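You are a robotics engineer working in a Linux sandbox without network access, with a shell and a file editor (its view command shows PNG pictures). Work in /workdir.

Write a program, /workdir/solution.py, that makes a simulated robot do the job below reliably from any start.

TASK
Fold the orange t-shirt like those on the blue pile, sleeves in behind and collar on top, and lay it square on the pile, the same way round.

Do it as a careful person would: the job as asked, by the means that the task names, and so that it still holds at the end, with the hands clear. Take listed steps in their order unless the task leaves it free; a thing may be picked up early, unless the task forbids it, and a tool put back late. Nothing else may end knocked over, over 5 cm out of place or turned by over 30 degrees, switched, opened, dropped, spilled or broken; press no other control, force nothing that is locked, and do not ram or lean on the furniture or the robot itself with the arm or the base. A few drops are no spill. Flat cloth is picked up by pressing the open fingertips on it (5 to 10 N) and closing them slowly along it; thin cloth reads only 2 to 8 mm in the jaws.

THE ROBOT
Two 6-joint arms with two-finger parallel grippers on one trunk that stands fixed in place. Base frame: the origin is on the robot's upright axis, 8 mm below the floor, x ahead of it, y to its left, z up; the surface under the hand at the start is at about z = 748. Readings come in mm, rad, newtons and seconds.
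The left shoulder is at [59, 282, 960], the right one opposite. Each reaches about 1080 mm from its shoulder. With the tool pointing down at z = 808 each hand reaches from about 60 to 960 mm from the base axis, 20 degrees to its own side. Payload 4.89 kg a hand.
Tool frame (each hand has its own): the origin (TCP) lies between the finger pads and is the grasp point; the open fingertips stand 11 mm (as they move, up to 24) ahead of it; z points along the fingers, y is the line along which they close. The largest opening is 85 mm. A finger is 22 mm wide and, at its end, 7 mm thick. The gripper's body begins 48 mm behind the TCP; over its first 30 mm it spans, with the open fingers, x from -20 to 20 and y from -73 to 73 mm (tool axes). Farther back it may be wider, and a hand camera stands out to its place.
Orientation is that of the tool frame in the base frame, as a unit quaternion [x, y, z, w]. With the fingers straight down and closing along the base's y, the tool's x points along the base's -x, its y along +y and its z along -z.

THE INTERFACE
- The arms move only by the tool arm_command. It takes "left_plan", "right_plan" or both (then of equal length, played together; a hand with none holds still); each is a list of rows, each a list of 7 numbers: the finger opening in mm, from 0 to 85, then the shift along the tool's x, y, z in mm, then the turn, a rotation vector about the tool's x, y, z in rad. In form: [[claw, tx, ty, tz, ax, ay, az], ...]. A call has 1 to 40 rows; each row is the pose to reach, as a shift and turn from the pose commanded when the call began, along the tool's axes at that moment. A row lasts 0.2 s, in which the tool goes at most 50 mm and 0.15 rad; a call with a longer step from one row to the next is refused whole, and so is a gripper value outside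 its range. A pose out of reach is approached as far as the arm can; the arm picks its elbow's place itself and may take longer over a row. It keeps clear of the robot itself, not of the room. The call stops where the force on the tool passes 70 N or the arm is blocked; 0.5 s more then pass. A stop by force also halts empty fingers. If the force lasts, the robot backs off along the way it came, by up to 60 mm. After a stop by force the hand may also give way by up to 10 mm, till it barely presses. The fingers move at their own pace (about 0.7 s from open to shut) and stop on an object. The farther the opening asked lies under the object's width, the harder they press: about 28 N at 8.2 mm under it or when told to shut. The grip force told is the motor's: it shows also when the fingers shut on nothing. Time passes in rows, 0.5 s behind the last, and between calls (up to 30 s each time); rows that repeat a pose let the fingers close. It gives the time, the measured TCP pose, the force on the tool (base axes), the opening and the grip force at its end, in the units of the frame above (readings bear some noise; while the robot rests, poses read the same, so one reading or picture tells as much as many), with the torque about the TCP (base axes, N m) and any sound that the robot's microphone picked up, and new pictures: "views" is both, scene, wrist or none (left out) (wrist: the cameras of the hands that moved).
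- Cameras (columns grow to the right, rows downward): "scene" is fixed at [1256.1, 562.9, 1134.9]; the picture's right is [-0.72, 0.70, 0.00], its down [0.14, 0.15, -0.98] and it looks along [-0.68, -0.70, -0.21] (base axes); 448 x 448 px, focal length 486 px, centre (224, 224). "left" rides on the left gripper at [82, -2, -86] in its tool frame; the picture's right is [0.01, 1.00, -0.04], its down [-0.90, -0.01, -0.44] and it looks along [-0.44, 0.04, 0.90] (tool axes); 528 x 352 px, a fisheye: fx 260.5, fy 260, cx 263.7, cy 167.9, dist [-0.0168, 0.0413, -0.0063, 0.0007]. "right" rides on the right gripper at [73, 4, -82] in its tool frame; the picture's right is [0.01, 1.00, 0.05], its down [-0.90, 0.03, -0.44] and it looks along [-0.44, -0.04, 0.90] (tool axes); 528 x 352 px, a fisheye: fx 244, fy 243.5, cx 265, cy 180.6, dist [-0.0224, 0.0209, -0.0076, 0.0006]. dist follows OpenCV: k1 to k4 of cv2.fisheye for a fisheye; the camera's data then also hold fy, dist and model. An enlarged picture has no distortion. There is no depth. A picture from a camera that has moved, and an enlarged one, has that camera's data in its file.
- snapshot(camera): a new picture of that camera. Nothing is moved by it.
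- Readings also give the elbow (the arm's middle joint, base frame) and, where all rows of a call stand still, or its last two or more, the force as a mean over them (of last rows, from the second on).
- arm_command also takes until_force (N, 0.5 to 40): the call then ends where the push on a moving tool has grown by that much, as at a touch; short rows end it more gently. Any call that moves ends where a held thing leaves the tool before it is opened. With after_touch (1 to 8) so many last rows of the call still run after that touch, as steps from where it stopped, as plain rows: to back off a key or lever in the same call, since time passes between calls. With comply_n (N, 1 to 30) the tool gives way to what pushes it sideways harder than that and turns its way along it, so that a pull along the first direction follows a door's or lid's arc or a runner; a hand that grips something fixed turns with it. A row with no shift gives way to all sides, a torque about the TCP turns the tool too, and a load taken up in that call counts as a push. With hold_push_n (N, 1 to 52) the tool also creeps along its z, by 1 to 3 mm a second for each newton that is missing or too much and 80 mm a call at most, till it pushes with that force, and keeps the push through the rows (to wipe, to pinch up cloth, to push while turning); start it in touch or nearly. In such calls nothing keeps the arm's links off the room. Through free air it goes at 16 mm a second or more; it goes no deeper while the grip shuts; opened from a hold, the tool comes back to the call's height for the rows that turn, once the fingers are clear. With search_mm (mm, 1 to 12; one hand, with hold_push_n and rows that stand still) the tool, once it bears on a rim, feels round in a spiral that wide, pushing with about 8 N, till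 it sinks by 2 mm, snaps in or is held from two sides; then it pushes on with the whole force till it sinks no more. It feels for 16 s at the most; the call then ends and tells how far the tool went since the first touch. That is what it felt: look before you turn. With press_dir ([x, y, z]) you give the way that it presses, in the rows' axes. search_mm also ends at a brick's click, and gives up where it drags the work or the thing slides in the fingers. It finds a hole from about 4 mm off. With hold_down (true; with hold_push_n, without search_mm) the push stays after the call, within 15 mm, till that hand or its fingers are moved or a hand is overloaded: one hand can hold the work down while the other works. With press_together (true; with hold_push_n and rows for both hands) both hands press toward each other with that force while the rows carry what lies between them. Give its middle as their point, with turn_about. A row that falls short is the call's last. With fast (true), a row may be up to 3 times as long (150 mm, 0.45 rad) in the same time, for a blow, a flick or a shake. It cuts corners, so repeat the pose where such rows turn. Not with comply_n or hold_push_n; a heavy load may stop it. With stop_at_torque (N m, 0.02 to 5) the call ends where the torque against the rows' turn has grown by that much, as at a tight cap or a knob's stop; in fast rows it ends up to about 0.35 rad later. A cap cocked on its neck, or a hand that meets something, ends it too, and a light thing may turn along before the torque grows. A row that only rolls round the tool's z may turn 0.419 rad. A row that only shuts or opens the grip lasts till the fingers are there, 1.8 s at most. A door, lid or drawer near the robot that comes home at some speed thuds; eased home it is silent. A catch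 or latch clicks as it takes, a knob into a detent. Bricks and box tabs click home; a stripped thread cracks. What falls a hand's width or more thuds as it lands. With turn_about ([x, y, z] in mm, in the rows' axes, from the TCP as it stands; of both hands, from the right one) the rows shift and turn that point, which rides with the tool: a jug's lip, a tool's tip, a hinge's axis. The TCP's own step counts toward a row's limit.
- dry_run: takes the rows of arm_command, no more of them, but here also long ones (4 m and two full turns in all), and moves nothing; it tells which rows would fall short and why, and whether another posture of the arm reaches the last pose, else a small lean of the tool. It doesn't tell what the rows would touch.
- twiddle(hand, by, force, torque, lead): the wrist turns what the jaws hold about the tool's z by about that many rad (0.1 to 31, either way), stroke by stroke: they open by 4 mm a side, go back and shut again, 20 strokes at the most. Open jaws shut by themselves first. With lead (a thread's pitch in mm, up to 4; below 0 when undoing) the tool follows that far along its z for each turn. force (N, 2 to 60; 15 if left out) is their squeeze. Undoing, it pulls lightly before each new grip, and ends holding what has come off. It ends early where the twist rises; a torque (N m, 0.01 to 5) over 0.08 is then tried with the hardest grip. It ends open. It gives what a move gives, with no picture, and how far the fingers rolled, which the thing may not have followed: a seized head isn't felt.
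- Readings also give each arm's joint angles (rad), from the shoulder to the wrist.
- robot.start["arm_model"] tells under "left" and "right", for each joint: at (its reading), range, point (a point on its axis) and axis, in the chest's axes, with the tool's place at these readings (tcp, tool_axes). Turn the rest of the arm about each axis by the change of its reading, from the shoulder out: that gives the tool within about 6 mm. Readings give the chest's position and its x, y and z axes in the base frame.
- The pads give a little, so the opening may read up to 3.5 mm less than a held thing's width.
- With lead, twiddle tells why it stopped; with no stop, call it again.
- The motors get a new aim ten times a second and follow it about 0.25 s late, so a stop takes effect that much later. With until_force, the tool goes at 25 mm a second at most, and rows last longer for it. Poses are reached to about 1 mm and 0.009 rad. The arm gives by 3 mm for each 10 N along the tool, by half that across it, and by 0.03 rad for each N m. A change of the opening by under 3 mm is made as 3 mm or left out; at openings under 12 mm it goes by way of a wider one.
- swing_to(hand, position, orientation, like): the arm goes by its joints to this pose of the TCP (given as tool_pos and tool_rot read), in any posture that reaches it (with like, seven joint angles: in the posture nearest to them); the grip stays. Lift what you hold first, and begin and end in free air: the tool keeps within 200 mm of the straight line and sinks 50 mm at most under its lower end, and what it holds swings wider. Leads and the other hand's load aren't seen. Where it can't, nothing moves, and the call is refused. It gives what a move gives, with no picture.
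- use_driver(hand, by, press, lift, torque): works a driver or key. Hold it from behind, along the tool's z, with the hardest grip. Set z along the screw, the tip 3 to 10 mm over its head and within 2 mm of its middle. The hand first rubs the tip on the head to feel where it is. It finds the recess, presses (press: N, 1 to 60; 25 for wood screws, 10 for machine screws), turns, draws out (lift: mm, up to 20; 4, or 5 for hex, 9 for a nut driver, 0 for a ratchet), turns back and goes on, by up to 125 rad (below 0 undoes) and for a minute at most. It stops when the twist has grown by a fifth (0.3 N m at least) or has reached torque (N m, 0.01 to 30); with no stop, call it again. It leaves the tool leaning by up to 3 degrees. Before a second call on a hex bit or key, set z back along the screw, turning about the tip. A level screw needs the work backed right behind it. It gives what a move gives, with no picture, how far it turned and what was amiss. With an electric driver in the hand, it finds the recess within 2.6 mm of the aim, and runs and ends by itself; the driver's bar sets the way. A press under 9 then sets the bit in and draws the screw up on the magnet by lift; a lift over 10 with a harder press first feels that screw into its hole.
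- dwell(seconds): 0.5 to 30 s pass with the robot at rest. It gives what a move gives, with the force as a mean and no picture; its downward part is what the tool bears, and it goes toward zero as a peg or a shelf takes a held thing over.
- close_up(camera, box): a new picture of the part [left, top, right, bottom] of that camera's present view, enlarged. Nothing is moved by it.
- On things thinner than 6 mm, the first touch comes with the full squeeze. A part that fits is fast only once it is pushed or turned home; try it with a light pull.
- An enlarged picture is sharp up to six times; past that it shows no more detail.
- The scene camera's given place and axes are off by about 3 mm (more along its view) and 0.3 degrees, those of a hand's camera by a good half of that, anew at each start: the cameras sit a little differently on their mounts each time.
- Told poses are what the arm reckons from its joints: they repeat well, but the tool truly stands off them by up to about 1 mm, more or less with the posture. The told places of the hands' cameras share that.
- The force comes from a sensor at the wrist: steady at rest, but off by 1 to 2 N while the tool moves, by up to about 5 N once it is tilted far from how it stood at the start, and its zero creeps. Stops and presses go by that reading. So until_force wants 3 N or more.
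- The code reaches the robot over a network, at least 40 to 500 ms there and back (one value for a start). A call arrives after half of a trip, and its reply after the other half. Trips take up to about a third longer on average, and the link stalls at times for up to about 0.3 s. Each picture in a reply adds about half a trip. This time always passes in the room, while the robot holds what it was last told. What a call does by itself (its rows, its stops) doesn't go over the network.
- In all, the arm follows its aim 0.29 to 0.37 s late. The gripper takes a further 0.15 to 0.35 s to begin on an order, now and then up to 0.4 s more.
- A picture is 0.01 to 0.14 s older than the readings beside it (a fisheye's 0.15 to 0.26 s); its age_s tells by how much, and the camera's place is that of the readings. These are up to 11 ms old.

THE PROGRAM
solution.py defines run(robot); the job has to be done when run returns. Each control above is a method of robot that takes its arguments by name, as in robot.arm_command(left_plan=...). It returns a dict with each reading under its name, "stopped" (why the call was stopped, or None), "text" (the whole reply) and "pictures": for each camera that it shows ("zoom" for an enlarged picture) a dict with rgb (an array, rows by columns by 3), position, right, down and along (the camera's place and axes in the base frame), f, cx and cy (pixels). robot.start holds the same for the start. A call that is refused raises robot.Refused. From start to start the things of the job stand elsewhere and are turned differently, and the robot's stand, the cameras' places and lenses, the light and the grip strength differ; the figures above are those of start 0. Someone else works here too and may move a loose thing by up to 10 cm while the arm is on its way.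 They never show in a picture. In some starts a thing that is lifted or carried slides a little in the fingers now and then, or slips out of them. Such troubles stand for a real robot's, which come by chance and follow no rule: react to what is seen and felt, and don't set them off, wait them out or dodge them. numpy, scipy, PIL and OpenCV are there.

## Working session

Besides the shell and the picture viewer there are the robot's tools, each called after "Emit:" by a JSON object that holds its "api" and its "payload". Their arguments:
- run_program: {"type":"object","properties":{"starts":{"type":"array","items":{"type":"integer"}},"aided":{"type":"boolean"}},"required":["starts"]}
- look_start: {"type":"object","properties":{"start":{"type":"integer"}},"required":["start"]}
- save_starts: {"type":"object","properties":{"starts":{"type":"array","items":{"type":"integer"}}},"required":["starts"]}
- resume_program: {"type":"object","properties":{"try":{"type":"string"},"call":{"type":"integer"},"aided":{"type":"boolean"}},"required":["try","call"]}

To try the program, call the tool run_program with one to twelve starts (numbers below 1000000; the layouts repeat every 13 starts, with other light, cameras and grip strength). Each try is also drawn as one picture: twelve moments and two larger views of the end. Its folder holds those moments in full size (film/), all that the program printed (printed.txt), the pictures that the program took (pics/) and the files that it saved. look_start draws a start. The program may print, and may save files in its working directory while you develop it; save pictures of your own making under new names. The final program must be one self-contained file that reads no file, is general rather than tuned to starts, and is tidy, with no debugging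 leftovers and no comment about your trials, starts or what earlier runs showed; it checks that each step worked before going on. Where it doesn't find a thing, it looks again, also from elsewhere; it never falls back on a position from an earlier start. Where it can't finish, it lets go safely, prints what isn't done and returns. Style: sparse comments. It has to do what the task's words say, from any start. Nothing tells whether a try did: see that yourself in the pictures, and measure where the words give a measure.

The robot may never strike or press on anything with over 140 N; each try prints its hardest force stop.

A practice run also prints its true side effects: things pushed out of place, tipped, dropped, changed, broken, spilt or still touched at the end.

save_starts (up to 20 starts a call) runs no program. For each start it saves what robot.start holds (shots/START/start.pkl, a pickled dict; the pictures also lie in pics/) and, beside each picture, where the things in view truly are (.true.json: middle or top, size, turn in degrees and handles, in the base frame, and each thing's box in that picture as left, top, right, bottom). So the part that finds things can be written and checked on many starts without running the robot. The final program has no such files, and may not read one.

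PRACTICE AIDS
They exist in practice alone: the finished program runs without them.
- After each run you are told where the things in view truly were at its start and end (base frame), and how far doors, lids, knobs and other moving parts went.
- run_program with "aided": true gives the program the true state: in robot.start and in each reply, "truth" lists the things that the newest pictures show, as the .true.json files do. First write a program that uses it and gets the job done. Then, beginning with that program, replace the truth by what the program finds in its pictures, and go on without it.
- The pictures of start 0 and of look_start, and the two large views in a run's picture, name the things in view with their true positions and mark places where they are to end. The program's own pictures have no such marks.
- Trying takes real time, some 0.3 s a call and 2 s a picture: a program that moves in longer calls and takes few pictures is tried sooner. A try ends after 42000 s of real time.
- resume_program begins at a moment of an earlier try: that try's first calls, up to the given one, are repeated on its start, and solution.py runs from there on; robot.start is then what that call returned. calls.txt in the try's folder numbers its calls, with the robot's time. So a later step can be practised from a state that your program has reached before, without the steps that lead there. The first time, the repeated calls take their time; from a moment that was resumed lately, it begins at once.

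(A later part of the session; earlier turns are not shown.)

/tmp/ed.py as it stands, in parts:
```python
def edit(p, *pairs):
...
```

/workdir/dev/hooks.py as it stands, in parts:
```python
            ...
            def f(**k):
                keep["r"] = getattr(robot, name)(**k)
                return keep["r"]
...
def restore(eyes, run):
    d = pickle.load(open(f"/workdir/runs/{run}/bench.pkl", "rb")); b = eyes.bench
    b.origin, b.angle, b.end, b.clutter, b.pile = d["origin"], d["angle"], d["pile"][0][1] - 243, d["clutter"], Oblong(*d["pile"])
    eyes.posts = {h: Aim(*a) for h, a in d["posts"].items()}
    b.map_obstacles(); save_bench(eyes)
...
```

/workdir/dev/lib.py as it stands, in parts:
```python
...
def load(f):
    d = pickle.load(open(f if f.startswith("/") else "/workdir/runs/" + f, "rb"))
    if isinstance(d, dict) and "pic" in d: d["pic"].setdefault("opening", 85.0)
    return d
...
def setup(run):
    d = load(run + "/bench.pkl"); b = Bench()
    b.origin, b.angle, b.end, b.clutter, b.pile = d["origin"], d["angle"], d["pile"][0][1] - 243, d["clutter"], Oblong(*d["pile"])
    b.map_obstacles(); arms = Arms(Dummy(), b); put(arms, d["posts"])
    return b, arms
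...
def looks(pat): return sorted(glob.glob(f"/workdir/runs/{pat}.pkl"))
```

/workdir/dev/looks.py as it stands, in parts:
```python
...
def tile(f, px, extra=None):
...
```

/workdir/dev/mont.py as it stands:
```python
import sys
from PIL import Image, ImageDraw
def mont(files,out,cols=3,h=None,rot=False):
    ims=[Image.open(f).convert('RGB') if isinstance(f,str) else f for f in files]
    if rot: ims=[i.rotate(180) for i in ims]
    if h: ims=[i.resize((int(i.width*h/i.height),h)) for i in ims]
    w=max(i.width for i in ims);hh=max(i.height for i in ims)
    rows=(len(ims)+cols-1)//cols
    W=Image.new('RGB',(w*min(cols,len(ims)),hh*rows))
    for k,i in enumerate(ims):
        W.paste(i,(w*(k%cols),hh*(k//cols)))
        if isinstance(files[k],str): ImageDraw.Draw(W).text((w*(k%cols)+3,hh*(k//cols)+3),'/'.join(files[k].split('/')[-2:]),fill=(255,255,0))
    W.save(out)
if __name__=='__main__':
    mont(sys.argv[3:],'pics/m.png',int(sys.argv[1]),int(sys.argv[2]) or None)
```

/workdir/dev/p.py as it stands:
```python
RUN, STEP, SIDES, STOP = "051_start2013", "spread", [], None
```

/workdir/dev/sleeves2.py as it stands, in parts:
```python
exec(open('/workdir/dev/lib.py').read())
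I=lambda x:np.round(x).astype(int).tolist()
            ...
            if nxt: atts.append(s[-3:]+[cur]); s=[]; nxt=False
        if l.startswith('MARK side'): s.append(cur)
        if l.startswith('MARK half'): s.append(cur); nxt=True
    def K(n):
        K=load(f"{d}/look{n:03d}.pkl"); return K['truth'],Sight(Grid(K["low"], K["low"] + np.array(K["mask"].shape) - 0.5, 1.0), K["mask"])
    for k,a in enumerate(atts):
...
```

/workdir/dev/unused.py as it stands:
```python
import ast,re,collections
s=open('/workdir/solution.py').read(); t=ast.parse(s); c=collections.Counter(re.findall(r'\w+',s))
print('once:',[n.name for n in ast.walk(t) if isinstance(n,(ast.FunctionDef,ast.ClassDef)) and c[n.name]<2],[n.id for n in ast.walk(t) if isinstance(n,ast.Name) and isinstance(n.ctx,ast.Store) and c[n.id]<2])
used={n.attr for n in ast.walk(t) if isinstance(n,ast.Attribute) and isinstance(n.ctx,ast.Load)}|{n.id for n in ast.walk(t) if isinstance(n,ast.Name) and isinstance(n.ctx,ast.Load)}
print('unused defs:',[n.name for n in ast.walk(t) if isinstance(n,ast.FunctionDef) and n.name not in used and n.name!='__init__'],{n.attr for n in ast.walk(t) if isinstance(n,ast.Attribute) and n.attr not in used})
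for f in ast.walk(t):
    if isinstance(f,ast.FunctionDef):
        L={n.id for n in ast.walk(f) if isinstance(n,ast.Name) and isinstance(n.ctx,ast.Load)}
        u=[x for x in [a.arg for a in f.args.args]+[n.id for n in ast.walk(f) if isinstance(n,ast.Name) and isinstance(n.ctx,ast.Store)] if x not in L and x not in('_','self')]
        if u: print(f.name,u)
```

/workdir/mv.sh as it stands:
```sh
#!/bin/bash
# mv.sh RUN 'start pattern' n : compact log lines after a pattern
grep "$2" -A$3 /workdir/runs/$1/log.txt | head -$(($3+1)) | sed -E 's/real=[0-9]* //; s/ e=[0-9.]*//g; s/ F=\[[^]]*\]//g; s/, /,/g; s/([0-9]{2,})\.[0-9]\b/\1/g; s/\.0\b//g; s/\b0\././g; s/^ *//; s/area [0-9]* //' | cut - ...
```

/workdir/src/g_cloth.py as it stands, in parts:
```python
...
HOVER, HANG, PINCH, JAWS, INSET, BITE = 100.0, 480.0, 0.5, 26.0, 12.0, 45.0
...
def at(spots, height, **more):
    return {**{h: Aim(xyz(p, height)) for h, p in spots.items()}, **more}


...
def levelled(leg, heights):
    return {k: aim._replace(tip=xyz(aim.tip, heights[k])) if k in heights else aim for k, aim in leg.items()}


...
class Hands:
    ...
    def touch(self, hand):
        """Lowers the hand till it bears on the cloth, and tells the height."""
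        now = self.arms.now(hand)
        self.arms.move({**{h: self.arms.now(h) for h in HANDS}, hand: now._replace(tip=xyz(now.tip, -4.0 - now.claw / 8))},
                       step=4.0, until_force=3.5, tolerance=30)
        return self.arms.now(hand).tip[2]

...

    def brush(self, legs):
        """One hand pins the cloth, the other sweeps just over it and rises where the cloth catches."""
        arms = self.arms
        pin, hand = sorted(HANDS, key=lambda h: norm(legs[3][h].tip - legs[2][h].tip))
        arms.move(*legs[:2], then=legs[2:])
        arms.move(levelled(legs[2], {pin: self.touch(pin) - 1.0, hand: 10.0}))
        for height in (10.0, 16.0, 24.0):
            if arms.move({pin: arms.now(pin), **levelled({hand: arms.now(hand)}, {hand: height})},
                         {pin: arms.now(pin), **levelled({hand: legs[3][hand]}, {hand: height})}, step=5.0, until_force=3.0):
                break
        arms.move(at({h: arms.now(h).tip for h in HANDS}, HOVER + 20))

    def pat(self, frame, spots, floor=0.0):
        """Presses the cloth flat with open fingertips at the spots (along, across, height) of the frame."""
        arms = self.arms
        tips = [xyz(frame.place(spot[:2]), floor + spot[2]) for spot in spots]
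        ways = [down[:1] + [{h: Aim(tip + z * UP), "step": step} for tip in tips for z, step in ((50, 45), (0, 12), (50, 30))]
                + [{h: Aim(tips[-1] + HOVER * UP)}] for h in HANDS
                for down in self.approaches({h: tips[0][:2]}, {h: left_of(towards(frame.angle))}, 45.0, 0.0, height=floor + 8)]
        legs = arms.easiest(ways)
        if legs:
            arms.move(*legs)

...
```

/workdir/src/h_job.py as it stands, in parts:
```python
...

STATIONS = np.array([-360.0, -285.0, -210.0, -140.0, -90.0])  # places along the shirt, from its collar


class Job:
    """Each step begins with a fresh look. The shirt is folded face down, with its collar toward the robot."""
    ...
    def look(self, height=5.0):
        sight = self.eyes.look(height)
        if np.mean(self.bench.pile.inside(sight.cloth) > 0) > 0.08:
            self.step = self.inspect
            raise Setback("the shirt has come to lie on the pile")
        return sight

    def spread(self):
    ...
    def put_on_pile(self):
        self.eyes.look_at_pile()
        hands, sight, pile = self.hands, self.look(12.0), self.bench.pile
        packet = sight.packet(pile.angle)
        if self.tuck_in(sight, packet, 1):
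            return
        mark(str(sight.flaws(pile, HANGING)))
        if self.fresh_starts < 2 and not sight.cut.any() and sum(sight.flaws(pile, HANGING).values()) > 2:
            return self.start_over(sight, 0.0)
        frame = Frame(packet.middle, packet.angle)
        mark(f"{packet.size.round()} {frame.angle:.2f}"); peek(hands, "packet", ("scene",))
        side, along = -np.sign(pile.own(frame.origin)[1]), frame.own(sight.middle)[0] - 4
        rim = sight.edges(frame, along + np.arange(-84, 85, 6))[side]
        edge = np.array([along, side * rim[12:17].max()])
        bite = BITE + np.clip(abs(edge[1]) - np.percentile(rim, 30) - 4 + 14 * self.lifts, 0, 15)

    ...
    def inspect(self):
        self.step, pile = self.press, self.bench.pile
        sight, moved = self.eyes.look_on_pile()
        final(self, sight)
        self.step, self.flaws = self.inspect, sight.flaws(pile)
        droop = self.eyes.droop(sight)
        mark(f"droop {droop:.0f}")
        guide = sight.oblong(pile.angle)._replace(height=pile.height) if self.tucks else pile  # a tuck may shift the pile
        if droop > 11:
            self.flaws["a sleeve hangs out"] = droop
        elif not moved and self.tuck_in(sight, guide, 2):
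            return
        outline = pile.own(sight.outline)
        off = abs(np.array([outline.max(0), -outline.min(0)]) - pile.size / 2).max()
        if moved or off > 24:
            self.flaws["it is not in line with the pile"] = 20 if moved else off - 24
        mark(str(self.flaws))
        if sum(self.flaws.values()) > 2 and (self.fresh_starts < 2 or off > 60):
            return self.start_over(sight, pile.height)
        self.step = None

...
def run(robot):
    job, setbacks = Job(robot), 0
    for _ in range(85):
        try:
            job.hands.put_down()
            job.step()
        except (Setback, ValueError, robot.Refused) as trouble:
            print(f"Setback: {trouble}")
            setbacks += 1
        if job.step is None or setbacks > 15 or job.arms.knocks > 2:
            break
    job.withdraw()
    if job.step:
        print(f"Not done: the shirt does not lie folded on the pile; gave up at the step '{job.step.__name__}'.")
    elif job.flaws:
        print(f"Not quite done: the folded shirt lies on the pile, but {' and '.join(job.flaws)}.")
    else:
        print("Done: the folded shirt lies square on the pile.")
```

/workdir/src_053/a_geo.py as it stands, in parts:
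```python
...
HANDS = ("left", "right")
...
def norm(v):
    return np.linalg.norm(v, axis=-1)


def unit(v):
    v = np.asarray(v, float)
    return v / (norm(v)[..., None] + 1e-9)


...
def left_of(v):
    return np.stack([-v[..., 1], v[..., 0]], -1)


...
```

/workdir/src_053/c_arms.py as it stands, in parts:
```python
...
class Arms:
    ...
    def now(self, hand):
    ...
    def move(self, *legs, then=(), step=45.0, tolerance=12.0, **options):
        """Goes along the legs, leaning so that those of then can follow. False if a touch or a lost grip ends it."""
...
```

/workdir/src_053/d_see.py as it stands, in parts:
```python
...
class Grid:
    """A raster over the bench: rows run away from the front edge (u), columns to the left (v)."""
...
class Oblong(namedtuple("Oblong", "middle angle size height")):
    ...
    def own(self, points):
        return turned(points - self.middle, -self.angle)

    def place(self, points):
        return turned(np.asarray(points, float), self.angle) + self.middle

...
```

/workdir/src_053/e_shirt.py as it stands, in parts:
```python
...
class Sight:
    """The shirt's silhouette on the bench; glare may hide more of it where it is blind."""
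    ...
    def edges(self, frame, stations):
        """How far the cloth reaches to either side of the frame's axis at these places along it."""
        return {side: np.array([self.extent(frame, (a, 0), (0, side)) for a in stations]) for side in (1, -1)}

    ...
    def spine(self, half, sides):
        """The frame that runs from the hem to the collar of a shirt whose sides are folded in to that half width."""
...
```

```bash
cd /workdir; ./mv.sh 056_start2013 'LOOK 24 ' 10; cat > dev/widths.py <<'E'
exec(open('/workdir/dev/lib.py').read())
import re
I=lambda x:np.round(x).astype(int).tolist()
rows=[]
for d in [d for p in sys.argv[1].split(',') for d in sorted(glob.glob('/workdir/runs/'+p))]:
    L=open(d+'/log.txt').read().split('\n'); b,_=setup(d.split('/')[-1]); seq=[]
    for l in L:
        if l.startswith('LOOK'): seq.append([int(l.split()[1]),None,0])
        elif l.startswith('MARK side'): seq[-1][1]='side'
        elif l.startswith('MARK m='): seq[-1].append('flat')
        elif l.startswith('   t=') and seq: seq[-1][2]+=1
    def K(n):
        K=load(f"{d}/look{n:03d}.pkl"); return Sight(Grid(K["low"], K["low"] + np.array(K["mask"].shape) - 0.5, 1.0), K["mask"])
    sides=[]
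    for a,nx in zip(seq,seq[1:]):
        if a[1]!='side': continue
        if len(a)>3: sides=[]
        if len(sides)>1: continue
        m=load(f"{d}/mark{a[0]:03d}.pkl")[0][-1][0]; side=1 if m[1,1]>m[0,1] else -1
        if side in sides: continue
        st=[-70,-130,-190,-280,-400]
        s=K(a[0]); f=s.spine(91,sides); e=s.edges(f,range(-90,-171,-20))[side].mean()
        sp=f.own(m[:,:2])*[1,side]; k=0 if sp[0,0]>sp[2,0] else 2; aim=[sp[k:k+2,1].mean(),sp[2-k:4-k,1].mean()]
        s2=K(nx[0]); got=s2.edges(f,st)[side]+(s2.edges(f,st)[-side]-s.edges(f,st)[-side])
        sides.append(side); rows.append((d[14:],len(sides),side,e,sp[k,1],*aim,*got,a[2]))
pickle.dump(rows,open('/tmp/w.pkl','wb'))
R=np.array([r[1:] for r in rows],float)
for n in (1,2):
  for side in (1,-1):
    for nm,sel in (('flat',R[:,2]>212),('mid',(R[:,2]<=212)&(R[:,2]>192)),('over',R[:,2]<=192)):
        r=R[(R[:,0]==n)&(R[:,1]==side)&sel]
        if len(r): print(n,'RL'[side<0],nm,len(r),'grip',I(np.median(r[:,3])),'aim',I(np.median(r[:,4:6],0)),'got',I(np.median(r[:,6:11],0)),'iqr',I(np.subtract(*np.percentile(r[:,6:11],[80,20],axis=0))))
E
time python3 dev/widths.py '043_*,049_*,050_*,053_*,056_*'
```

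```text
LOOK 24 open .73 top 26 lane 48 [[468,204,7],[452,38,14],[135,115,25],[130,303,6],[41,55,1]]
MARK [-2,-3,-4,-6,-10][np.float64(88)]
MARK side
t=428 n=28 l: [155,282,.5] y=-.01 ln=[.12,-.12] o=32 r: [444,190,.5] y=.12 ln=[.73,-.03] o=32 
t=429 n=1 l: [155,282,.5] y=-.01 ln=[.12,-.12] o=1.5 r: [444,190,.5] y=.12 ln=[.73,-.03] o=2.3 
t=432 n=8 l: [155,278,-1.2] y=-.01 ln=[.12,-.09] o=44 r: [444,190,.5] y=.12 ln=[.73,-.03] o=2.3 
t=434 n=1 l: [155,278,-1.2] y=-.01 ln=[.12,-.09] o=2.3 r: [444,190,.5] y=.12 ln=[.73,-.03] o=2.3 
t=437 n=10 l: [153,147,102] y=-.01 ln=[.13,-.05] o=2.3 r: [443,135,45] y=.12 ln=[.43,.32] o=2.3 
t=440 n=9 l: [152,16,24] y=-.01 ln=[.12,-.07] o=2.3 r: [443,73,11] y=.12 ln=[.34,.27] o=2.3 
t=441 n=1 l: [152,16,24] y=-.01 ln=[.12,-.07] o=26 r: [443,73,11] y=.12 ln=[.34,.27] o=26 
t=443 n=5 l: [152,4.4,113] y=-.01 ln=[.23,-.14] o=26 r: [442,61,100] y=.12 ln=[.35,.27] o=26 
1 R flat 18 grip 225 aim [96, 87] got [83, 85, 85, 83, 78] iqr [9, 8, 7, 7, 7]
1 R mid 9 grip 196 aim [96, 88] got [94, 92, 90, 84, 80] iqr [9, 8, 9, 7, 3]
1 R over 13 grip 177 aim [97, 89] got [92, 92, 90, 88, 80] iqr [14, 13, 10, 11, 6]
1 L flat 10 grip 221 aim [93, 86] got [88, 89, 88, 86, 82] iqr [10, 3, 6, 5, 8]
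1 L mid 8 grip 194 aim [93, 86] got [92, 89, 88, 83, 80] iqr [13, 10, 11, 12, 8]
1 L over 4 grip 163 aim [91, 85] got [92, 90, 86, 79, 73] iqr [15, 9, 10, 6, 9]
2 R flat 17 grip 225 aim [94, 87] got [86, 86, 86, 86, 80] iqr [8, 9, 7, 7, 5]
2 R mid 3 grip 202 aim [77, 90] got [80, 78, 80, 82, 80] iqr [11, 16, 21, 38, 40]
2 R over 2 grip 180 aim [94, 88] got [91, 90, 86, 79, 78] iqr [4, 5, 2, 7, 11]
2 L flat 21 grip 226 aim [94, 86] got [86, 86, 84, 82, 78] iqr [8, 9, 11, 12, 10]
2 L mid 5 grip 199 aim [90, 86] got [86, 84, 86, 82, 78] iqr [12, 8, 4, 5, 8]
2 L over 14 grip 164 aim [91, 84] got [93, 91, 89, 86, 80] iqr [21, 18, 14, 11, 12]
real	0m19.957s
user	0m18.820s
sys	0m0.568s
```

```bash
cd /workdir/dev; python3 - <<'E'
from ed import edit
edit('g_cloth.py',
(('    def brush','    def pat('),'''    def brush(self, legs):
        """One hand pins the cloth, the other sweeps just over it; if the cloth catches, it goes back and higher."""
        arms = self.arms
        pin, hand = sorted(HANDS, key=lambda h: norm(legs[3][h].tip - legs[2][h].tip))
        arms.move(*legs[:2], then=legs[2:])
        floor = self.touch(pin) - 1.0
        for height in (10.0, 19.0, 45.0):
            start, end = (levelled(leg, {pin: floor, hand: height}) for leg in legs[2:])
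            arms.move(start, then=[end])
            if arms.move(end, until_force=3.0):
                break
        arms.move(at({h: arms.now(h).tip for h in HANDS}, HOVER + 20))

'''))
E
cat > t13.py <<'E'

def run(robot):
    job = Job(robot); restore(job.eyes, RUN); job.half = job.bench.pile.size[1] / 2 - 1; job.shakes = 2
    job.spread(); job.look()
E
cd ..; ./mk.sh dev/p.py dev/t13.py
```

```text
1863 solution.py
```

Emit:
{"api": "resume_program", "payload": {"try": "051_start2013", "call": 76, "aided": true}}

```text
start 2013: the program ran to its end; ended at 246 s after 24 calls; force stops 0; side effects: none; picture: runs/057_start2013/film.png
truly, at the start (base frame, mm): orange t-shirt middle [828.0, -228.0, 756.0], its own corners (two of the hem, then the upper outer ends) [[847.0, -231.0, 731.0], [801.0, -182.0, 732.0], [772.0, -152.0, 736.0], [909.0, -286.0, 731.0]], the middle of its top edge [802.0, -116.0, 732.0], 24% lying open; shade ring middle [672.0, 166.0, 739.0], turned 30.0 degrees; shade ring middle [749.0, 166.0, 739.0], turned 0.0 degrees; enamel shade middle [738.0, 314.0, 743.0], turned -4.0 degrees; folded blue t-shirt middle [739.0, -555.0, 761.0], turned -92.0 degrees; shade ring middle [878.0, 218.0, 739.0], turned -39.0 degrees; folded blue t-shirt middle [750.0, -563.0, 740.0], turned -95.0 degrees; enamel shade middle [695.0, 473.0, 743.0], turned -17.0 degrees
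truly, at the end (base frame, mm): orange t-shirt middle [798.0, -160.0, 733.0], its own corners (two of the hem, then the upper outer ends) [[1020.0, -30.0, 743.0], [1009.0, -331.0, 733.0], [669.0, -386.0, 738.0], [714.0, 89.0, 741.0]], the middle of its top edge [606.0, -149.0, 732.0], 95% lying open
```

```bash
cd /workdir; grep -A18 'LOOK 4 ' runs/057_start2013/log.txt | sed 's/ y=[^ ]* ln=\[[^]]*\]//g; s/ o=[^ ]*//g; s/real=//' | cut -c1-150; python3 dev/looks.py 2 450 '057_start2013' 0 2
```

```text
LOOK 4 area 133664.0 open 0.88 top 25 lane 48.0 [[447, 199, 13], [457, -104, 2], [110, -100, 22], [118, 166, 16], [33, 53, 1]]
MARK m=0.76 h=1.00 s=0.97 n=0.07 t=11
MARK brush
   t=202.2 13 n=18 l: [140.1, 100.8, 28.5] e=0.9 F=[0.1, 0.4, 0.4] r: [147.3, -49.5, 28.5] e=1.4 F=[0.5, -0.2, 0.3] 
   t=204.8 23 n=10 l: [140.6, 101.6, 0.6] e=0.0 F=[0.0, 0.8, 1.5] r: [148.3, -48.8, 28.7] e=0.0 F=[0.4, -0.3, -0.2] 
   t=206.3 33 n=3 l: [140.1, 100.8, -0.4] e=1.2 F=[0.8, 0.8, 2.3] r: [147.3, -49.5, 10.0] e=0.5 F=[0.2, 0.1, -0.2] 
   t=209.9 67 n=26 l: [139.6, 99.9, 0.9] e=0.0 F=[-0.4, -0.7, 1.3] r: [150.8, -109.0, 10.2] e=0.0 F=[0.4, 1.7, -0.6] 
   t=212.5 88 n=9 l: [140.1, 100.8, -0.4] e=1.1 F=[0.0, 0.0, 2.5] r: [147.3, -49.5, 19.0] e=0.5 F=[0.6, -0.4, -0.7] 
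   t=219.4 139 n=26 l: [140.1, 100.8, -0.4] e=1.1 F=[0.3, 0.6, 2.6] r: [154.5, -199.0, 19.0] e=1.0 F=[0.1, 0.4, -0.2] 
   t=220.8 147 n=3 l: [140.0, 101.1, 119.5] e=0.6 F=[-0.3, 0.3, -0.5] r: [154.3, -198.8, 119.8] e=0.2 F=[-0.4, 0.6, -0.7] 
MARK brush
   t=223.7 150 n=7 l: [152.9, 123.6, 28.5] e=0.3 F=[0.0, 0.2, 0.4] r: [136.1, -26.0, 28.5] e=0.9 F=[-0.2, 0.1, -0.3] 
   t=226.3 157 n=10 l: [153.1, 123.7, 28.4] e=0.0 F=[0.1, 0.3, 0.4] r: [135.9, -26.3, -0.9] e=0.0 F=[-0.4, 0.2, 2.0] 
   t=227.8 167 n=3 l: [152.9, 123.6, 10.0] e=0.5 F=[0.2, 0.5, 0.4] r: [136.1, -26.0, -1.9] e=1.0 F=[-0.1, 0.0, 2.6] 
   t=235.8 227 n=30 l: [172.6, 299.7, 10.0] e=0.7 F=[0.1, -0.8, -0.7] r: [136.1, -26.0, -1.9] e=1.0 F=[-0.1, 0.4, 2.7] 
   t=237.3 235 n=3 l: [172.2, 299.7, 120.0] e=0.4 F=[0.4, 0.0, -0.4] r: [136.2, -25.9, 119.9] e=0.2 F=[-0.2, 0.0, -0.6] 
   t=241.4 237 n=16 l: [40.0, 149.8, 529.4] e=0.6 F=[-0.1, 0.3, -0.7] r: [40.3, -149.9, 530.3] e=0.4 F=[0.3, 0.3, 0.2] 
LOOK 8 area 143740.0 open 0.95 top 19 lane 50.0 [[445, 200, 12], [452, -101, 2], [116, -177, 7], [132, 300, 10], [39, 56, 1]]
```

View /workdir/pics/m.png

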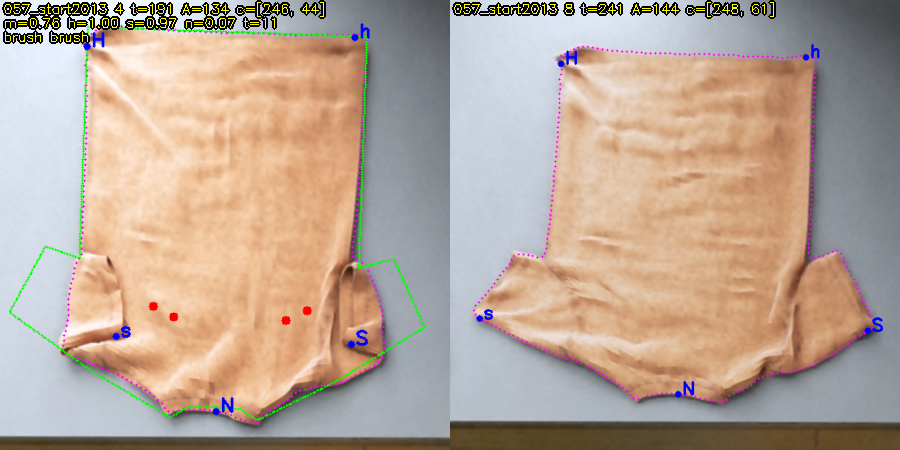

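```bash
cd /workdir; python3 - <<'E'
import glob,re
for f in sorted(glob.glob('/workdir/runs/0[45]*/log.txt')):
    L=open(f).read().split('\n')
    for k,l in enumerate(L):
        if l.startswith('MARK smooth'):
            prev=[x for x in L[:k] if x.startswith('LOOK')][-1].split(); nx=[x for x in L[k:] if x.startswith('LOOK')]
            print(f[14:-8],prev[5],nx and nx[0].split()[5],re.findall(r'F=(\[[^]]*\])',L[k+4]))
E
```

```text
041_start152 0.87 0.9 ['[-0.1, 0.1, -1.3]', '[0.2, -0.9, 1.5]']
049_start171 0.87 0.91 ['[-0.8, 0.4, -1.4]', '[0.1, 0.0, -1.2]']
052_start197 0.89 0.9 ['[0.1, 0.0, 0.7]', '[0.1, 1.1, -1.3]']
053_start210 0.74 0.76 ['[0.2, 0.2, -0.6]', '[0.3, 0.9, -0.2]']
053_start210 0.76 0.77 ['[0.0, -0.3, -0.3]', '[0.4, 0.6, 0.3]']
053_start214 0.78 0.8 ['[1.9, -0.7, 1.3]', '[0.1, 0.4, 0.4]']
053_start214 0.8 0.81 ['[1.3, -0.1, -0.1]', '[-0.6, 1.3, 0.0]']
053_start220 0.85 0.84 ['[-1.2, 0.9, 0.3]', '[-0.1, 0.6, 0.8]']
053_start220 0.84 0.84 ['[-1.0, 0.8, 0.7]', '[-0.5, 0.8, 0.2]']
053_start221 0.78 0.81 ['[-1.8, 0.3, 0.5]', '[0.3, 0.9, 0.5]']
053_start221 0.78 0.82 ['[-1.5, 0.5, -0.1]', '[0.1, 0.6, 0.3]']
053_start222 0.87 0.9 ['[-1.5, 1.0, -1.9]', '[-0.3, -0.4, -0.1]']
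053_start222 0.84 0.88 ['[-1.1, 0.7, -0.9]', '[0.2, 0.0, -0.5]']
```

```bash
cd /workdir/dev; python3 - <<'E'
from ed import edit
edit('h_job.py',
('if droop > 11:','if droop > 14:'),
('if self.fresh_starts < 2 and not','if self.fresh_starts < FRESH_STARTS and not'),
('(self.fresh_starts < 2 or off > 60)','(self.fresh_starts < FRESH_STARTS or off > 60)'),
('range(85)','range(120)'),
('from its collar\n','from its collar\nFRESH_STARTS = 3\n'))
E
cd ..; N="range(13)" python3 dev/ideal.py | cut -c1-150; ./fin.sh; python3 dev/unused.py; awk 'length>128' solution.py | wc -l; grep -n 'peek\|mark(\|dbg' solution.py
```

```text
0 52.0 2h[ -3. 142.]-5 side 2h[ -3. -33.]-5 side pat 1h[ 47. -35.]-5 half 288 pat 1h[-175.   25.]-5 stack [ 0. -0.][0.  0.2] pat 17
1 20.0 side 2h[ 25. -80.]0 side pat half 273 pat 1h[-188.  -40.]0 stack [ 0.1 -0.3][0.1 0.1] pat 15
2 52.0 side side pat half 213 pat stack [ 0.3 -0. ][0.3 0.2] pat 9
3 36.0 side 2h[ 25. 186.]0 side pat half 168 pat stack [ 0. -0.][ 0. -0.] pat 9
4 48.0 side 2h[  25. -127.]0 side pat half 213 pat 1h[-131.  -49.]0 stack [ 0. -0.][ 0. -0.] pat 14
5 -30.0 side 2h[25. 70.]0 side pat half 168 pat stack [ 0. -0.][ 0. -0.] pat 10
6 12.0 side 2h[ 1. 61.]5 side pat 2h[36. 96.]5 half 168 pat stack [ 0. -0.][ 0. -0.] pat 13
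7 -4.0 side 2h[ 25. 171.]0 side pat half 168 pat stack [ 0. -0.][ 0. -0.] pat 10
8 58.0 side 2h[ 25. 233.]0 side pat half 168 pat stack [ 0. -0.][ 0. -0.] pat 10
9 42.0 side 2h[  25. -133.]0 side pat half 213 pat 1h[-134.  -52.]-0 stack [-0.  -0.2][0. 0.] pat 14
10 72.0 2h[ 7. 97.]-2 side 2h[  7. -78.]-2 side pat half 258 pat 1h[-175.   -9.]-2 stack [ 0. -0.][ 0. -0.] pat 16
11 50.0 side side pat half 168 pat stack [-0. -0.][0.  0.2] pat 9
12 -28.0 2h[-10. -63.]0 side 2h[-3. 64.]-7 side pat 1h[47. 62.]-7 half 213 pat stack [ 0. -0.][ 0. -0.] pat 14
1717 solution.py
once: [] []
unused defs: ['run'] set()
1
```

```bash
cd /workdir; ls runs | tail -3; awk 'length>128' solution.py; cat src/*.py | grep -v '^ *mark(\|^ *final(' | diff - solution.py && echo "solution.py = final build"; grep -n 'FRESH_STARTS\|droop > \|range(120)' solution.py
```

```text
055_start2013
056_start2013
057_start2013
            spots = [dict(zip(hands, pair)) for pair in pairs for hands in (HANDS, HANDS[::-1]) if norm(pair[0] - pair[1]) > 150]
solution.py = final build
1384:FRESH_STARTS = 3
1631:        if self.fresh_starts < FRESH_STARTS and not sight.cut.any() and sum(sight.flaws(pile, HANGING).values()) > 2:
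1671:        if droop > 14:
1679:        if sum(self.flaws.values()) > 2 and (self.fresh_starts < FRESH_STARTS or off > 60):
1702:    for _ in range(120):
```

```bash
cd /workdir/dev; python3 - <<'E'
from ed import edit
edit('g_cloth.py',
('for pair in pairs for hands in (HANDS, HANDS[::-1]) if norm(pair[0] - pair[1]) > 150]','for pair in pairs for hands in (HANDS, HANDS[::-1])\n                     if norm(pair[0] - pair[1]) > 150]'))
E
cd ..; N="[5]" python3 dev/ideal.py | cut -c1-150; ./fin.sh; python3 dev/unused.py; rm -rf src_058; cp -r src src_058; cp solution.py final_058.py.txt
```

```text
5 -30.0 side 2h[25. 70.]0 side pat half 168 pat stack [ 0. -0.][ 0. -0.] pat 11
1718 solution.py
once: [] []
unused defs: ['run'] set()
```

Emit:
{"api": "run_program", "payload": {"starts": [3003,3004,3005,3006,3007,3008,3009,3010,3011,3012,3013,3015]}}

```text
start 3003: the simulator could not run this start; take another

start 3004: the simulator could not run this start; take another

start 3005: the simulator could not run this start; take another

start 3006: the simulator could not run this start; take another

start 3007: the simulator could not run this start; take another

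start 3008: the simulator could not run this start; take another

start 3009: the program ran to its end; ended at 404 s after 158 calls; force stops 0; side effects: none; picture: runs/058_start3009/film.png
truly, at the start (base frame, mm): orange t-shirt middle [749.0, 13.0, 767.0], its own corners (two of the hem, then the upper outer ends) [[763.0, 0.0, 743.0], [752.0, 66.0, 743.0], [744.0, 107.0, 747.0], [785.0, -79.0, 742.0]], the middle of its top edge [789.0, 120.0, 743.0], 24% lying open; folded blue t-shirt middle [714.0, -375.0, 773.0], turned -98.0 degrees; shade ring middle [713.0, 406.0, 750.0], turned 23.0 degrees; shade ring middle [788.0, 353.0, 750.0], turned 18.0 degrees; folded blue t-shirt middle [724.0, -384.0, 751.0], turned -100.0 degrees; shade ring middle [863.0, 375.0, 750.0], turned 17.0 degrees; enamel shade middle [790.0, 490.0, 755.0], turned -9.0 degrees
truly, at the end (base frame, mm): orange t-shirt middle [700.0, -374.0, 795.0], its own corners (two of the hem, then the upper outer ends) [[784.0, -344.0, 789.0], [773.0, -411.0, 792.0], [739.0, -333.0, 799.0], [723.0, -366.0, 788.0]], the middle of its top edge [814.0, -384.0, 785.0], 28% lying open; folded blue t-shirt middle [714.0, -375.0, 773.0], turned -98.0 degrees
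Done: the folded shirt lies square on the pile.

start 3010: the simulator could not run this start; take another

start 3011: the simulator could not run this start; take another

start 3012: the simulator could not run this start; take another

start 3013: the simulator could not run this start; take another

start 3015: the simulator could not run this start; take another
```

```bash
cd /workdir; ls -d runs/05[89]*; for d in runs/058_*; do echo $d $(ls $d | wc -l) $(ls $d/pics 2>/dev/null | wc -l) $(tail -1 $d/calls.txt 2>/dev/null); done; df -h /workdir /tmp | cat; du -sh runs; free -m; ps aux --sort=-%cpu | head -5 | cut -c1-160
```

```text
runs/058_start3003
runs/058_start3004
runs/058_start3005
runs/058_start3006
runs/058_start3007
runs/058_start3008
runs/058_start3009
runs/058_start3010
runs/058_start3011
runs/058_start3012
runs/058_start3013
runs/058_start3015
runs/058_start3003 3 116
runs/058_start3004 3 118
runs/058_start3005 3 100
runs/058_start3006 3 108
runs/058_start3007 3 110
runs/058_start3008 3 100
runs/058_start3009 6 112 158 403.6 s arm_command
runs/058_start3010 3 118
runs/058_start3011 3 108
runs/058_start3012 3 118
runs/058_start3013 3 102
runs/058_start3015 3 106
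Filesystem      Size  Used Avail Use% Mounted on
/dev/vda        252G   15G   67G  18% /
/dev/vda        252G   15G   67G  18% /
13G	runs
               total        used        free      shared  buff/cache   available
Mem:            3984         353        3664          13         180        3630
Swap:              0           0           0
USER       PID %CPU %MEM    VSZ   RSS TTY      STAT START   TIME COMMAND
agent    20047  4.3  0.0   5816  3072 ?        S    05:22   0:00 bash /dev/fd/3
root         1  0.3  0.3  66716 14668 ?        S<Ll Jan04   8:03 /process_api --firecracker-init --addr 0.0.0.0:2024 --max-ws-buffer-size 32768 --block-local-co
root        43  0.0  0.0      0     0 ?        SN   Jan04   0:17 [khugepaged]
```

```bash
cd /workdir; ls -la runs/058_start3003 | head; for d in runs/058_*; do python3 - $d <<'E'
import sys,glob,os,time
d=sys.argv[1]; fs=sorted(glob.glob(d+'/pics/*.png'),key=os.path.getmtime); t=[os.path.getmtime(f) for f in fs]
F=lambda x:time.strftime('%H:%M',time.gmtime(x))
g=max(range(len(t)-1),key=lambda i:t[i+1]-t[i])
print(d[-4:],len(fs),F(t[0]),F(t[-1]),'largest gap',F(t[g]),F(t[g+1]),os.path.basename(fs[-1]),[(x,F(os.path.getmtime(d+'/'+x))) for x in os.listdir(d) if x!='pics'])
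E
done
```

```text
total 120
drwxr-xr-x   4 agent agent  4096 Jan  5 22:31 .
drwxr-xr-x 227 agent agent 12288 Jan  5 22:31 ..
drwxr-xr-x   2 agent agent 12288 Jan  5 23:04 .link
drwxr-xr-x   2 agent agent  4096 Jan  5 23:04 pics
-rw-r--r--   1 agent agent     0 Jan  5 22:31 printed.txt
-rw-r--r--   1 agent agent 89713 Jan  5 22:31 solution.py
3003 58 00:00 00:00 largest gap 00:00 00:00 008_right.png [('.link', '23:04'), ('solution.py', '22:31'), ('printed.txt', '22:31')]
3004 59 00:00 00:00 largest gap 00:00 00:00 008_right.png [('.link', '23:04'), ('solution.py', '22:30'), ('printed.txt', '22:30')]
3005 50 00:00 00:00 largest gap 00:00 00:00 008_right.png [('.link', '23:04'), ('solution.py', '22:31'), ('printed.txt', '22:31')]
3006 54 00:00 00:00 largest gap 00:00 00:00 008_right.png [('.link', '23:04'), ('solution.py', '22:31'), ('printed.txt', '22:31')]
3007 55 00:00 00:00 largest gap 00:00 00:00 008_right.png [('.link', '23:04'), ('solution.py', '22:31'), ('printed.txt', '22:31')]
3008 50 00:00 00:00 largest gap 00:00 00:00 008_right.png [('.link', '23:04'), ('solution.py', '22:30'), ('printed.txt', '22:30')]
3009 56 00:00 00:00 largest gap 00:00 00:00 084_left.png [('film', '23:04'), ('calls.txt', '00:00'), ('solution.py', '22:30'), ('printed.txt', '23:03'), ('film.png', '00:00')]
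3010 59 00:00 00:00 largest gap 00:00 00:00 008_right.png [('.link', '23:04'), ('solution.py', '22:30'), ('printed.txt', '22:30')]
3011 54 00:00 00:00 largest gap 00:00 00:00 008_right.png [('.link', '23:04'), ('solution.py', '22:31'), ('printed.txt', '22:31')]
3012 59 00:00 00:00 largest gap 00:00 00:00 149_zoom.png [('.link', '23:04'), ('solution.py', '22:30'), ('printed.txt', '22:30')]
3013 51 00:00 00:00 largest gap 00:00 00:00 008_right.png [('.link', '23:04'), ('solution.py', '22:31'), ('printed.txt', '22:31')]
3015 53 00:00 00:00 largest gap 00:00 00:00 008_right.png [('.link', '23:04'), ('solution.py', '22:30'), ('printed.txt', '22:30')]
```

```bash
cd /workdir; cat dev/take.py | head -40; (timeout 280 python3 dev/take.py '058_start300[3-8]' > /tmp/a.txt 2>&1 & timeout 280 python3 dev/take.py '058_start30[01][0-29]' > /tmp/b.txt 2>&1; wait); tail -n 4 /tmp/a.txt /tmp/b.txt | cut -c1-200
```

```text
exec(open('/workdir/dev/lib.py').read())
import json,os,shutil
from multiprocessing import Pool
cv2.setNumThreads(1)
def one(d):
    n=int(d.split('start')[1])%13
    src=[f for f in sorted(glob.glob('/workdir/runs/04[13]*/bench.pkl')) if int(f.split('start')[1].split('/')[0])%13==n][-1]
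    shutil.copy(src,d+'/bench.pkl'); b,arms=setup(d.split('/')[-1]); eyes=Eyes(type('R',(),{'dwell':lambda s,**k:0})(),arms,b); arms.move=lambda *a,**k:True
    def rd(f):
        p={k:(np.array(v,float) if isinstance(v,list) else v) for k,v in json.load(open(f)).items()}; p['rgb']=np.array(Image.open(f[:-4]+'png').convert('RGB')); p['C']=np.stack([p['right'],p['down'],p['along']],1); return p
    A0=np.diag([-1.,1,-1]); mount={}
    for h in HANDS:
        p=rd(f'{d}/pics/000_{h}.json'); o=A0@(p['position']-[653,282*SIDE[h],0]); o[2]=-84
        mount[h]=(p['C'].T@A0,o if norm(o-[80,0,-84])<16 else np.array([80.,0,-84]))
    P=[]; out=[]
    for f in sorted(glob.glob(d+'/pics/*.json'),key=lambda f:int(os.path.basename(f).split('_')[0]))[3:]:
        call,kind=os.path.basename(f)[:-5].split('_'); p=rd(f)
        if kind=='zoom': p.update({k:P[-2][1][k] for k in('tcp','axes')}); name=P[-2][0]+'_z'
        else: p['axes']=p['C']@mount[kind][0]; p['tcp']=p['position']-p['axes']@mount[kind][1]; name=kind
        p['opening']=85. if b.local(p['tcp'])[2]>300 else 3.; P.append((name,p))
        pickle.dump(dict(pic=p,truth=[],origin=b.origin,angle=b.angle,call=int(call)),open(f'{d}/p{len(P):03d}_{name}.pkl','wb'))
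        if name=='right_z':
            it=iter([q for _,q in P[-4:]]); eyes.picture=lambda *a:next(it); s=eyes.look(8.0)
            pickle.dump(dict(low=s.grid.low,mask=s.mask,n=len(P),truth=None,open=None,t=int(call),clutter=b.clutter,lane=b.lane,top=None),open(f'{d}/look{len(P):03d}.pkl','wb'))
Pool(2).map(one,sorted(glob.glob('/workdir/runs/'+sys.argv[1])),1)
==> /tmp/a.txt <==

==> /tmp/b.txt <==
```

```bash
cd /workdir; python3 dev/take.py '058_start301[35]'; cat > dev/story.py <<'E'
# story.py cols px 'runpat': areas of all looks; tiles: last flat look, last look
import sys; A=sys.argv[:]; __name__='x'
exec(open('/workdir/dev/looks.py').read())
T=[]
for d in [d for p in A[3].split(',') for d in sorted(glob.glob('/workdir/runs/'+p))]:
    fs=sorted(glob.glob(d+'/look*.pkl')); ar=[load(f)['mask'].sum()//1000 for f in fs]
    print(d[-4:],*ar)
    k=max(i for i,a in enumerate(ar) if a>122)
    T+=[tile(fs[k],int(A[2])),tile(fs[-1],int(A[2]))]
mont(T,'/workdir/pics/m.png',int(A[1]))
E
python3 dev/story.py 6 270 '058_*'
```

```text
3003 37 38 124 144 144 107 108 72 74 37 37
3004 36 39 128 142 145 108 109 73 36 37 38
3005 36 39 126 142 108 109 72 37 37
3006 36 38 125 134 140 106 108 74 38 39
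3007 36 38 130 144 108 109 73 37 38 37
3008 36 38 125 136 144 106 73 38 39
3009 36 39 131 144 109 109 75 75 38 38
3010 35 39 130 142 107 107 75 74 38 39 39
3011 36 38 124 138 141 107 108 79 43 43
3012 37 38 123 125 122 123 124 130 130 102 103 75
3013 37 39 132 141 147 146 112 112 74 75
3015 37 38 123 140 140 139 101 105 76 39
```

View /workdir/pics/m.png

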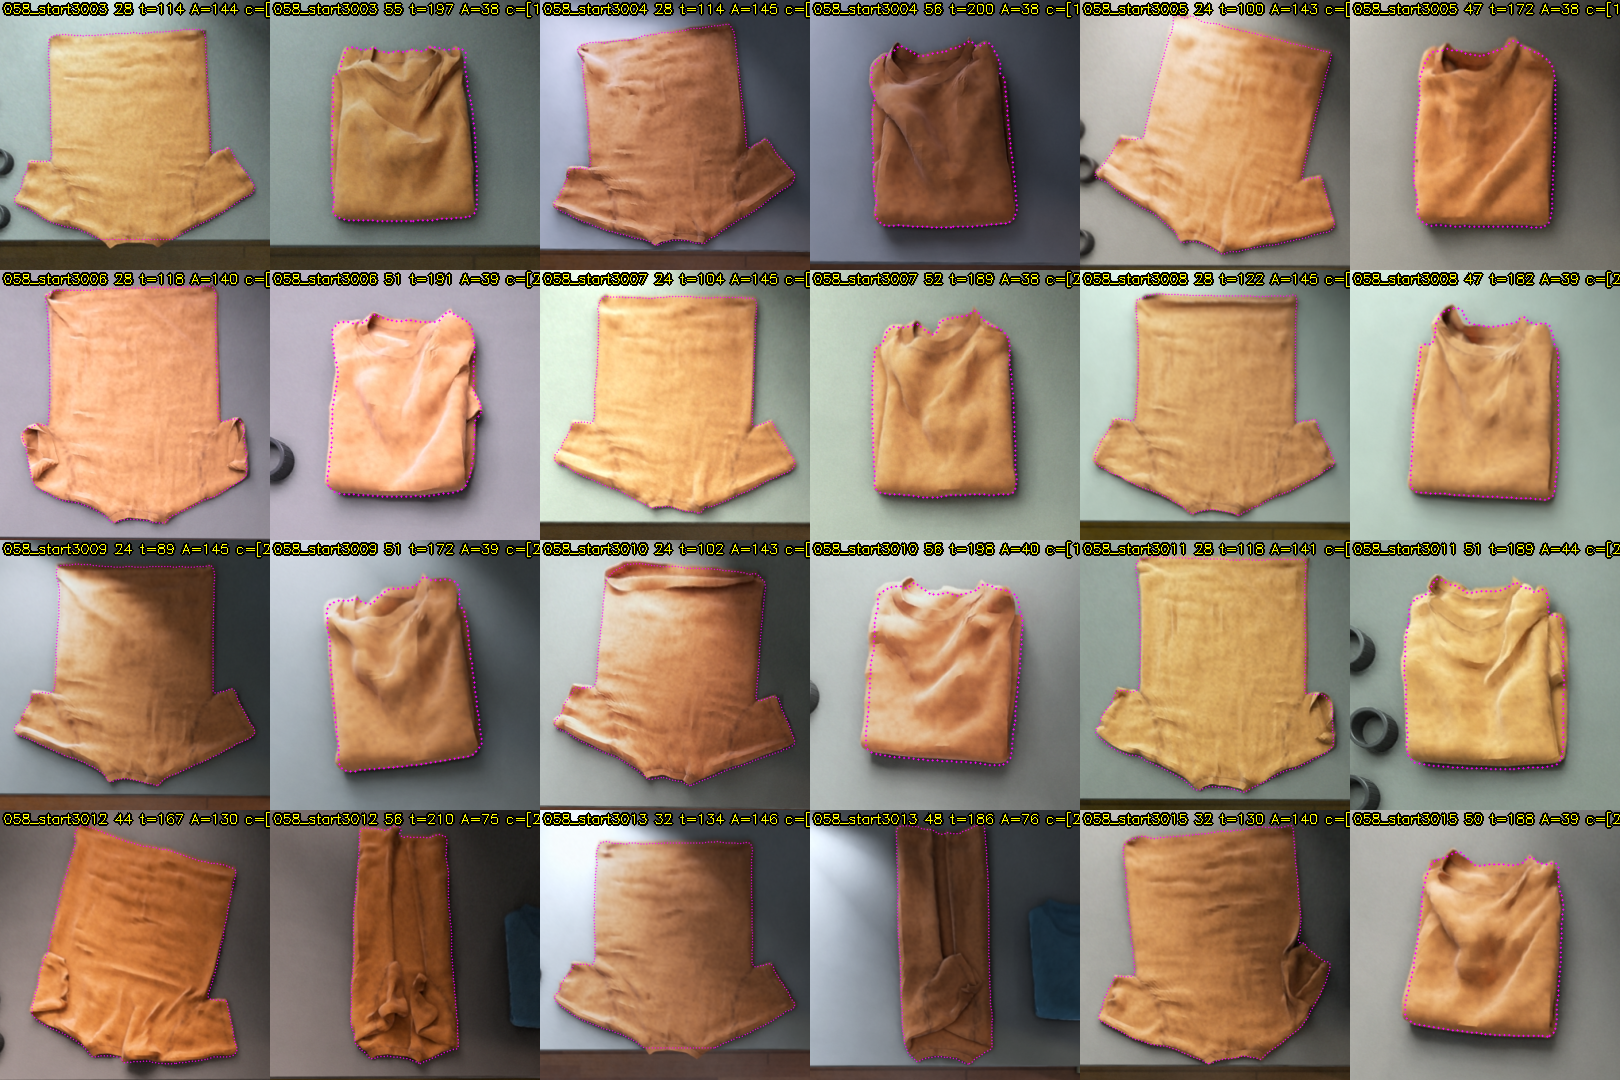

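```bash
cd /workdir; cat > /tmp/c.py <<'E'
import sys; __name__='x'
exec(open('/workdir/dev/looks.py').read())
def ex(L,s,f):
    fr=s.spine(91,[]); e=s.edges(fr,range(-90,-171,-20)); it=[]
    for side,v in e.items():
        b=np.clip(2*v.mean()-265,60,125); p=fr.place([(-115,side*(b-150)),(-127,side*b)]); d=unit(p[1]-p[0])
        if v.mean()<210: it+=[(np.linspace(p[1],p[1]+(250-b)*d,8)+k*28*left_of(d),(255,0,0),2) for k in (1,-1)]
    return it,f"L{e[-1].mean():.0f} R{e[1].mean():.0f}"
T=[tile(f'/workdir/runs/058_start{r}/look{n:03d}.pkl',400,ex) for r,ns in ((3006,(24,28)),(3011,(24,28)),(3012,(36,40)),(3015,(24,28,32)),(3012,(24,28,32))) for n in ns]
mont(T,'/workdir/pics/m.png',4)
E
python3 /tmp/c.py
```

```text
(no output)
```

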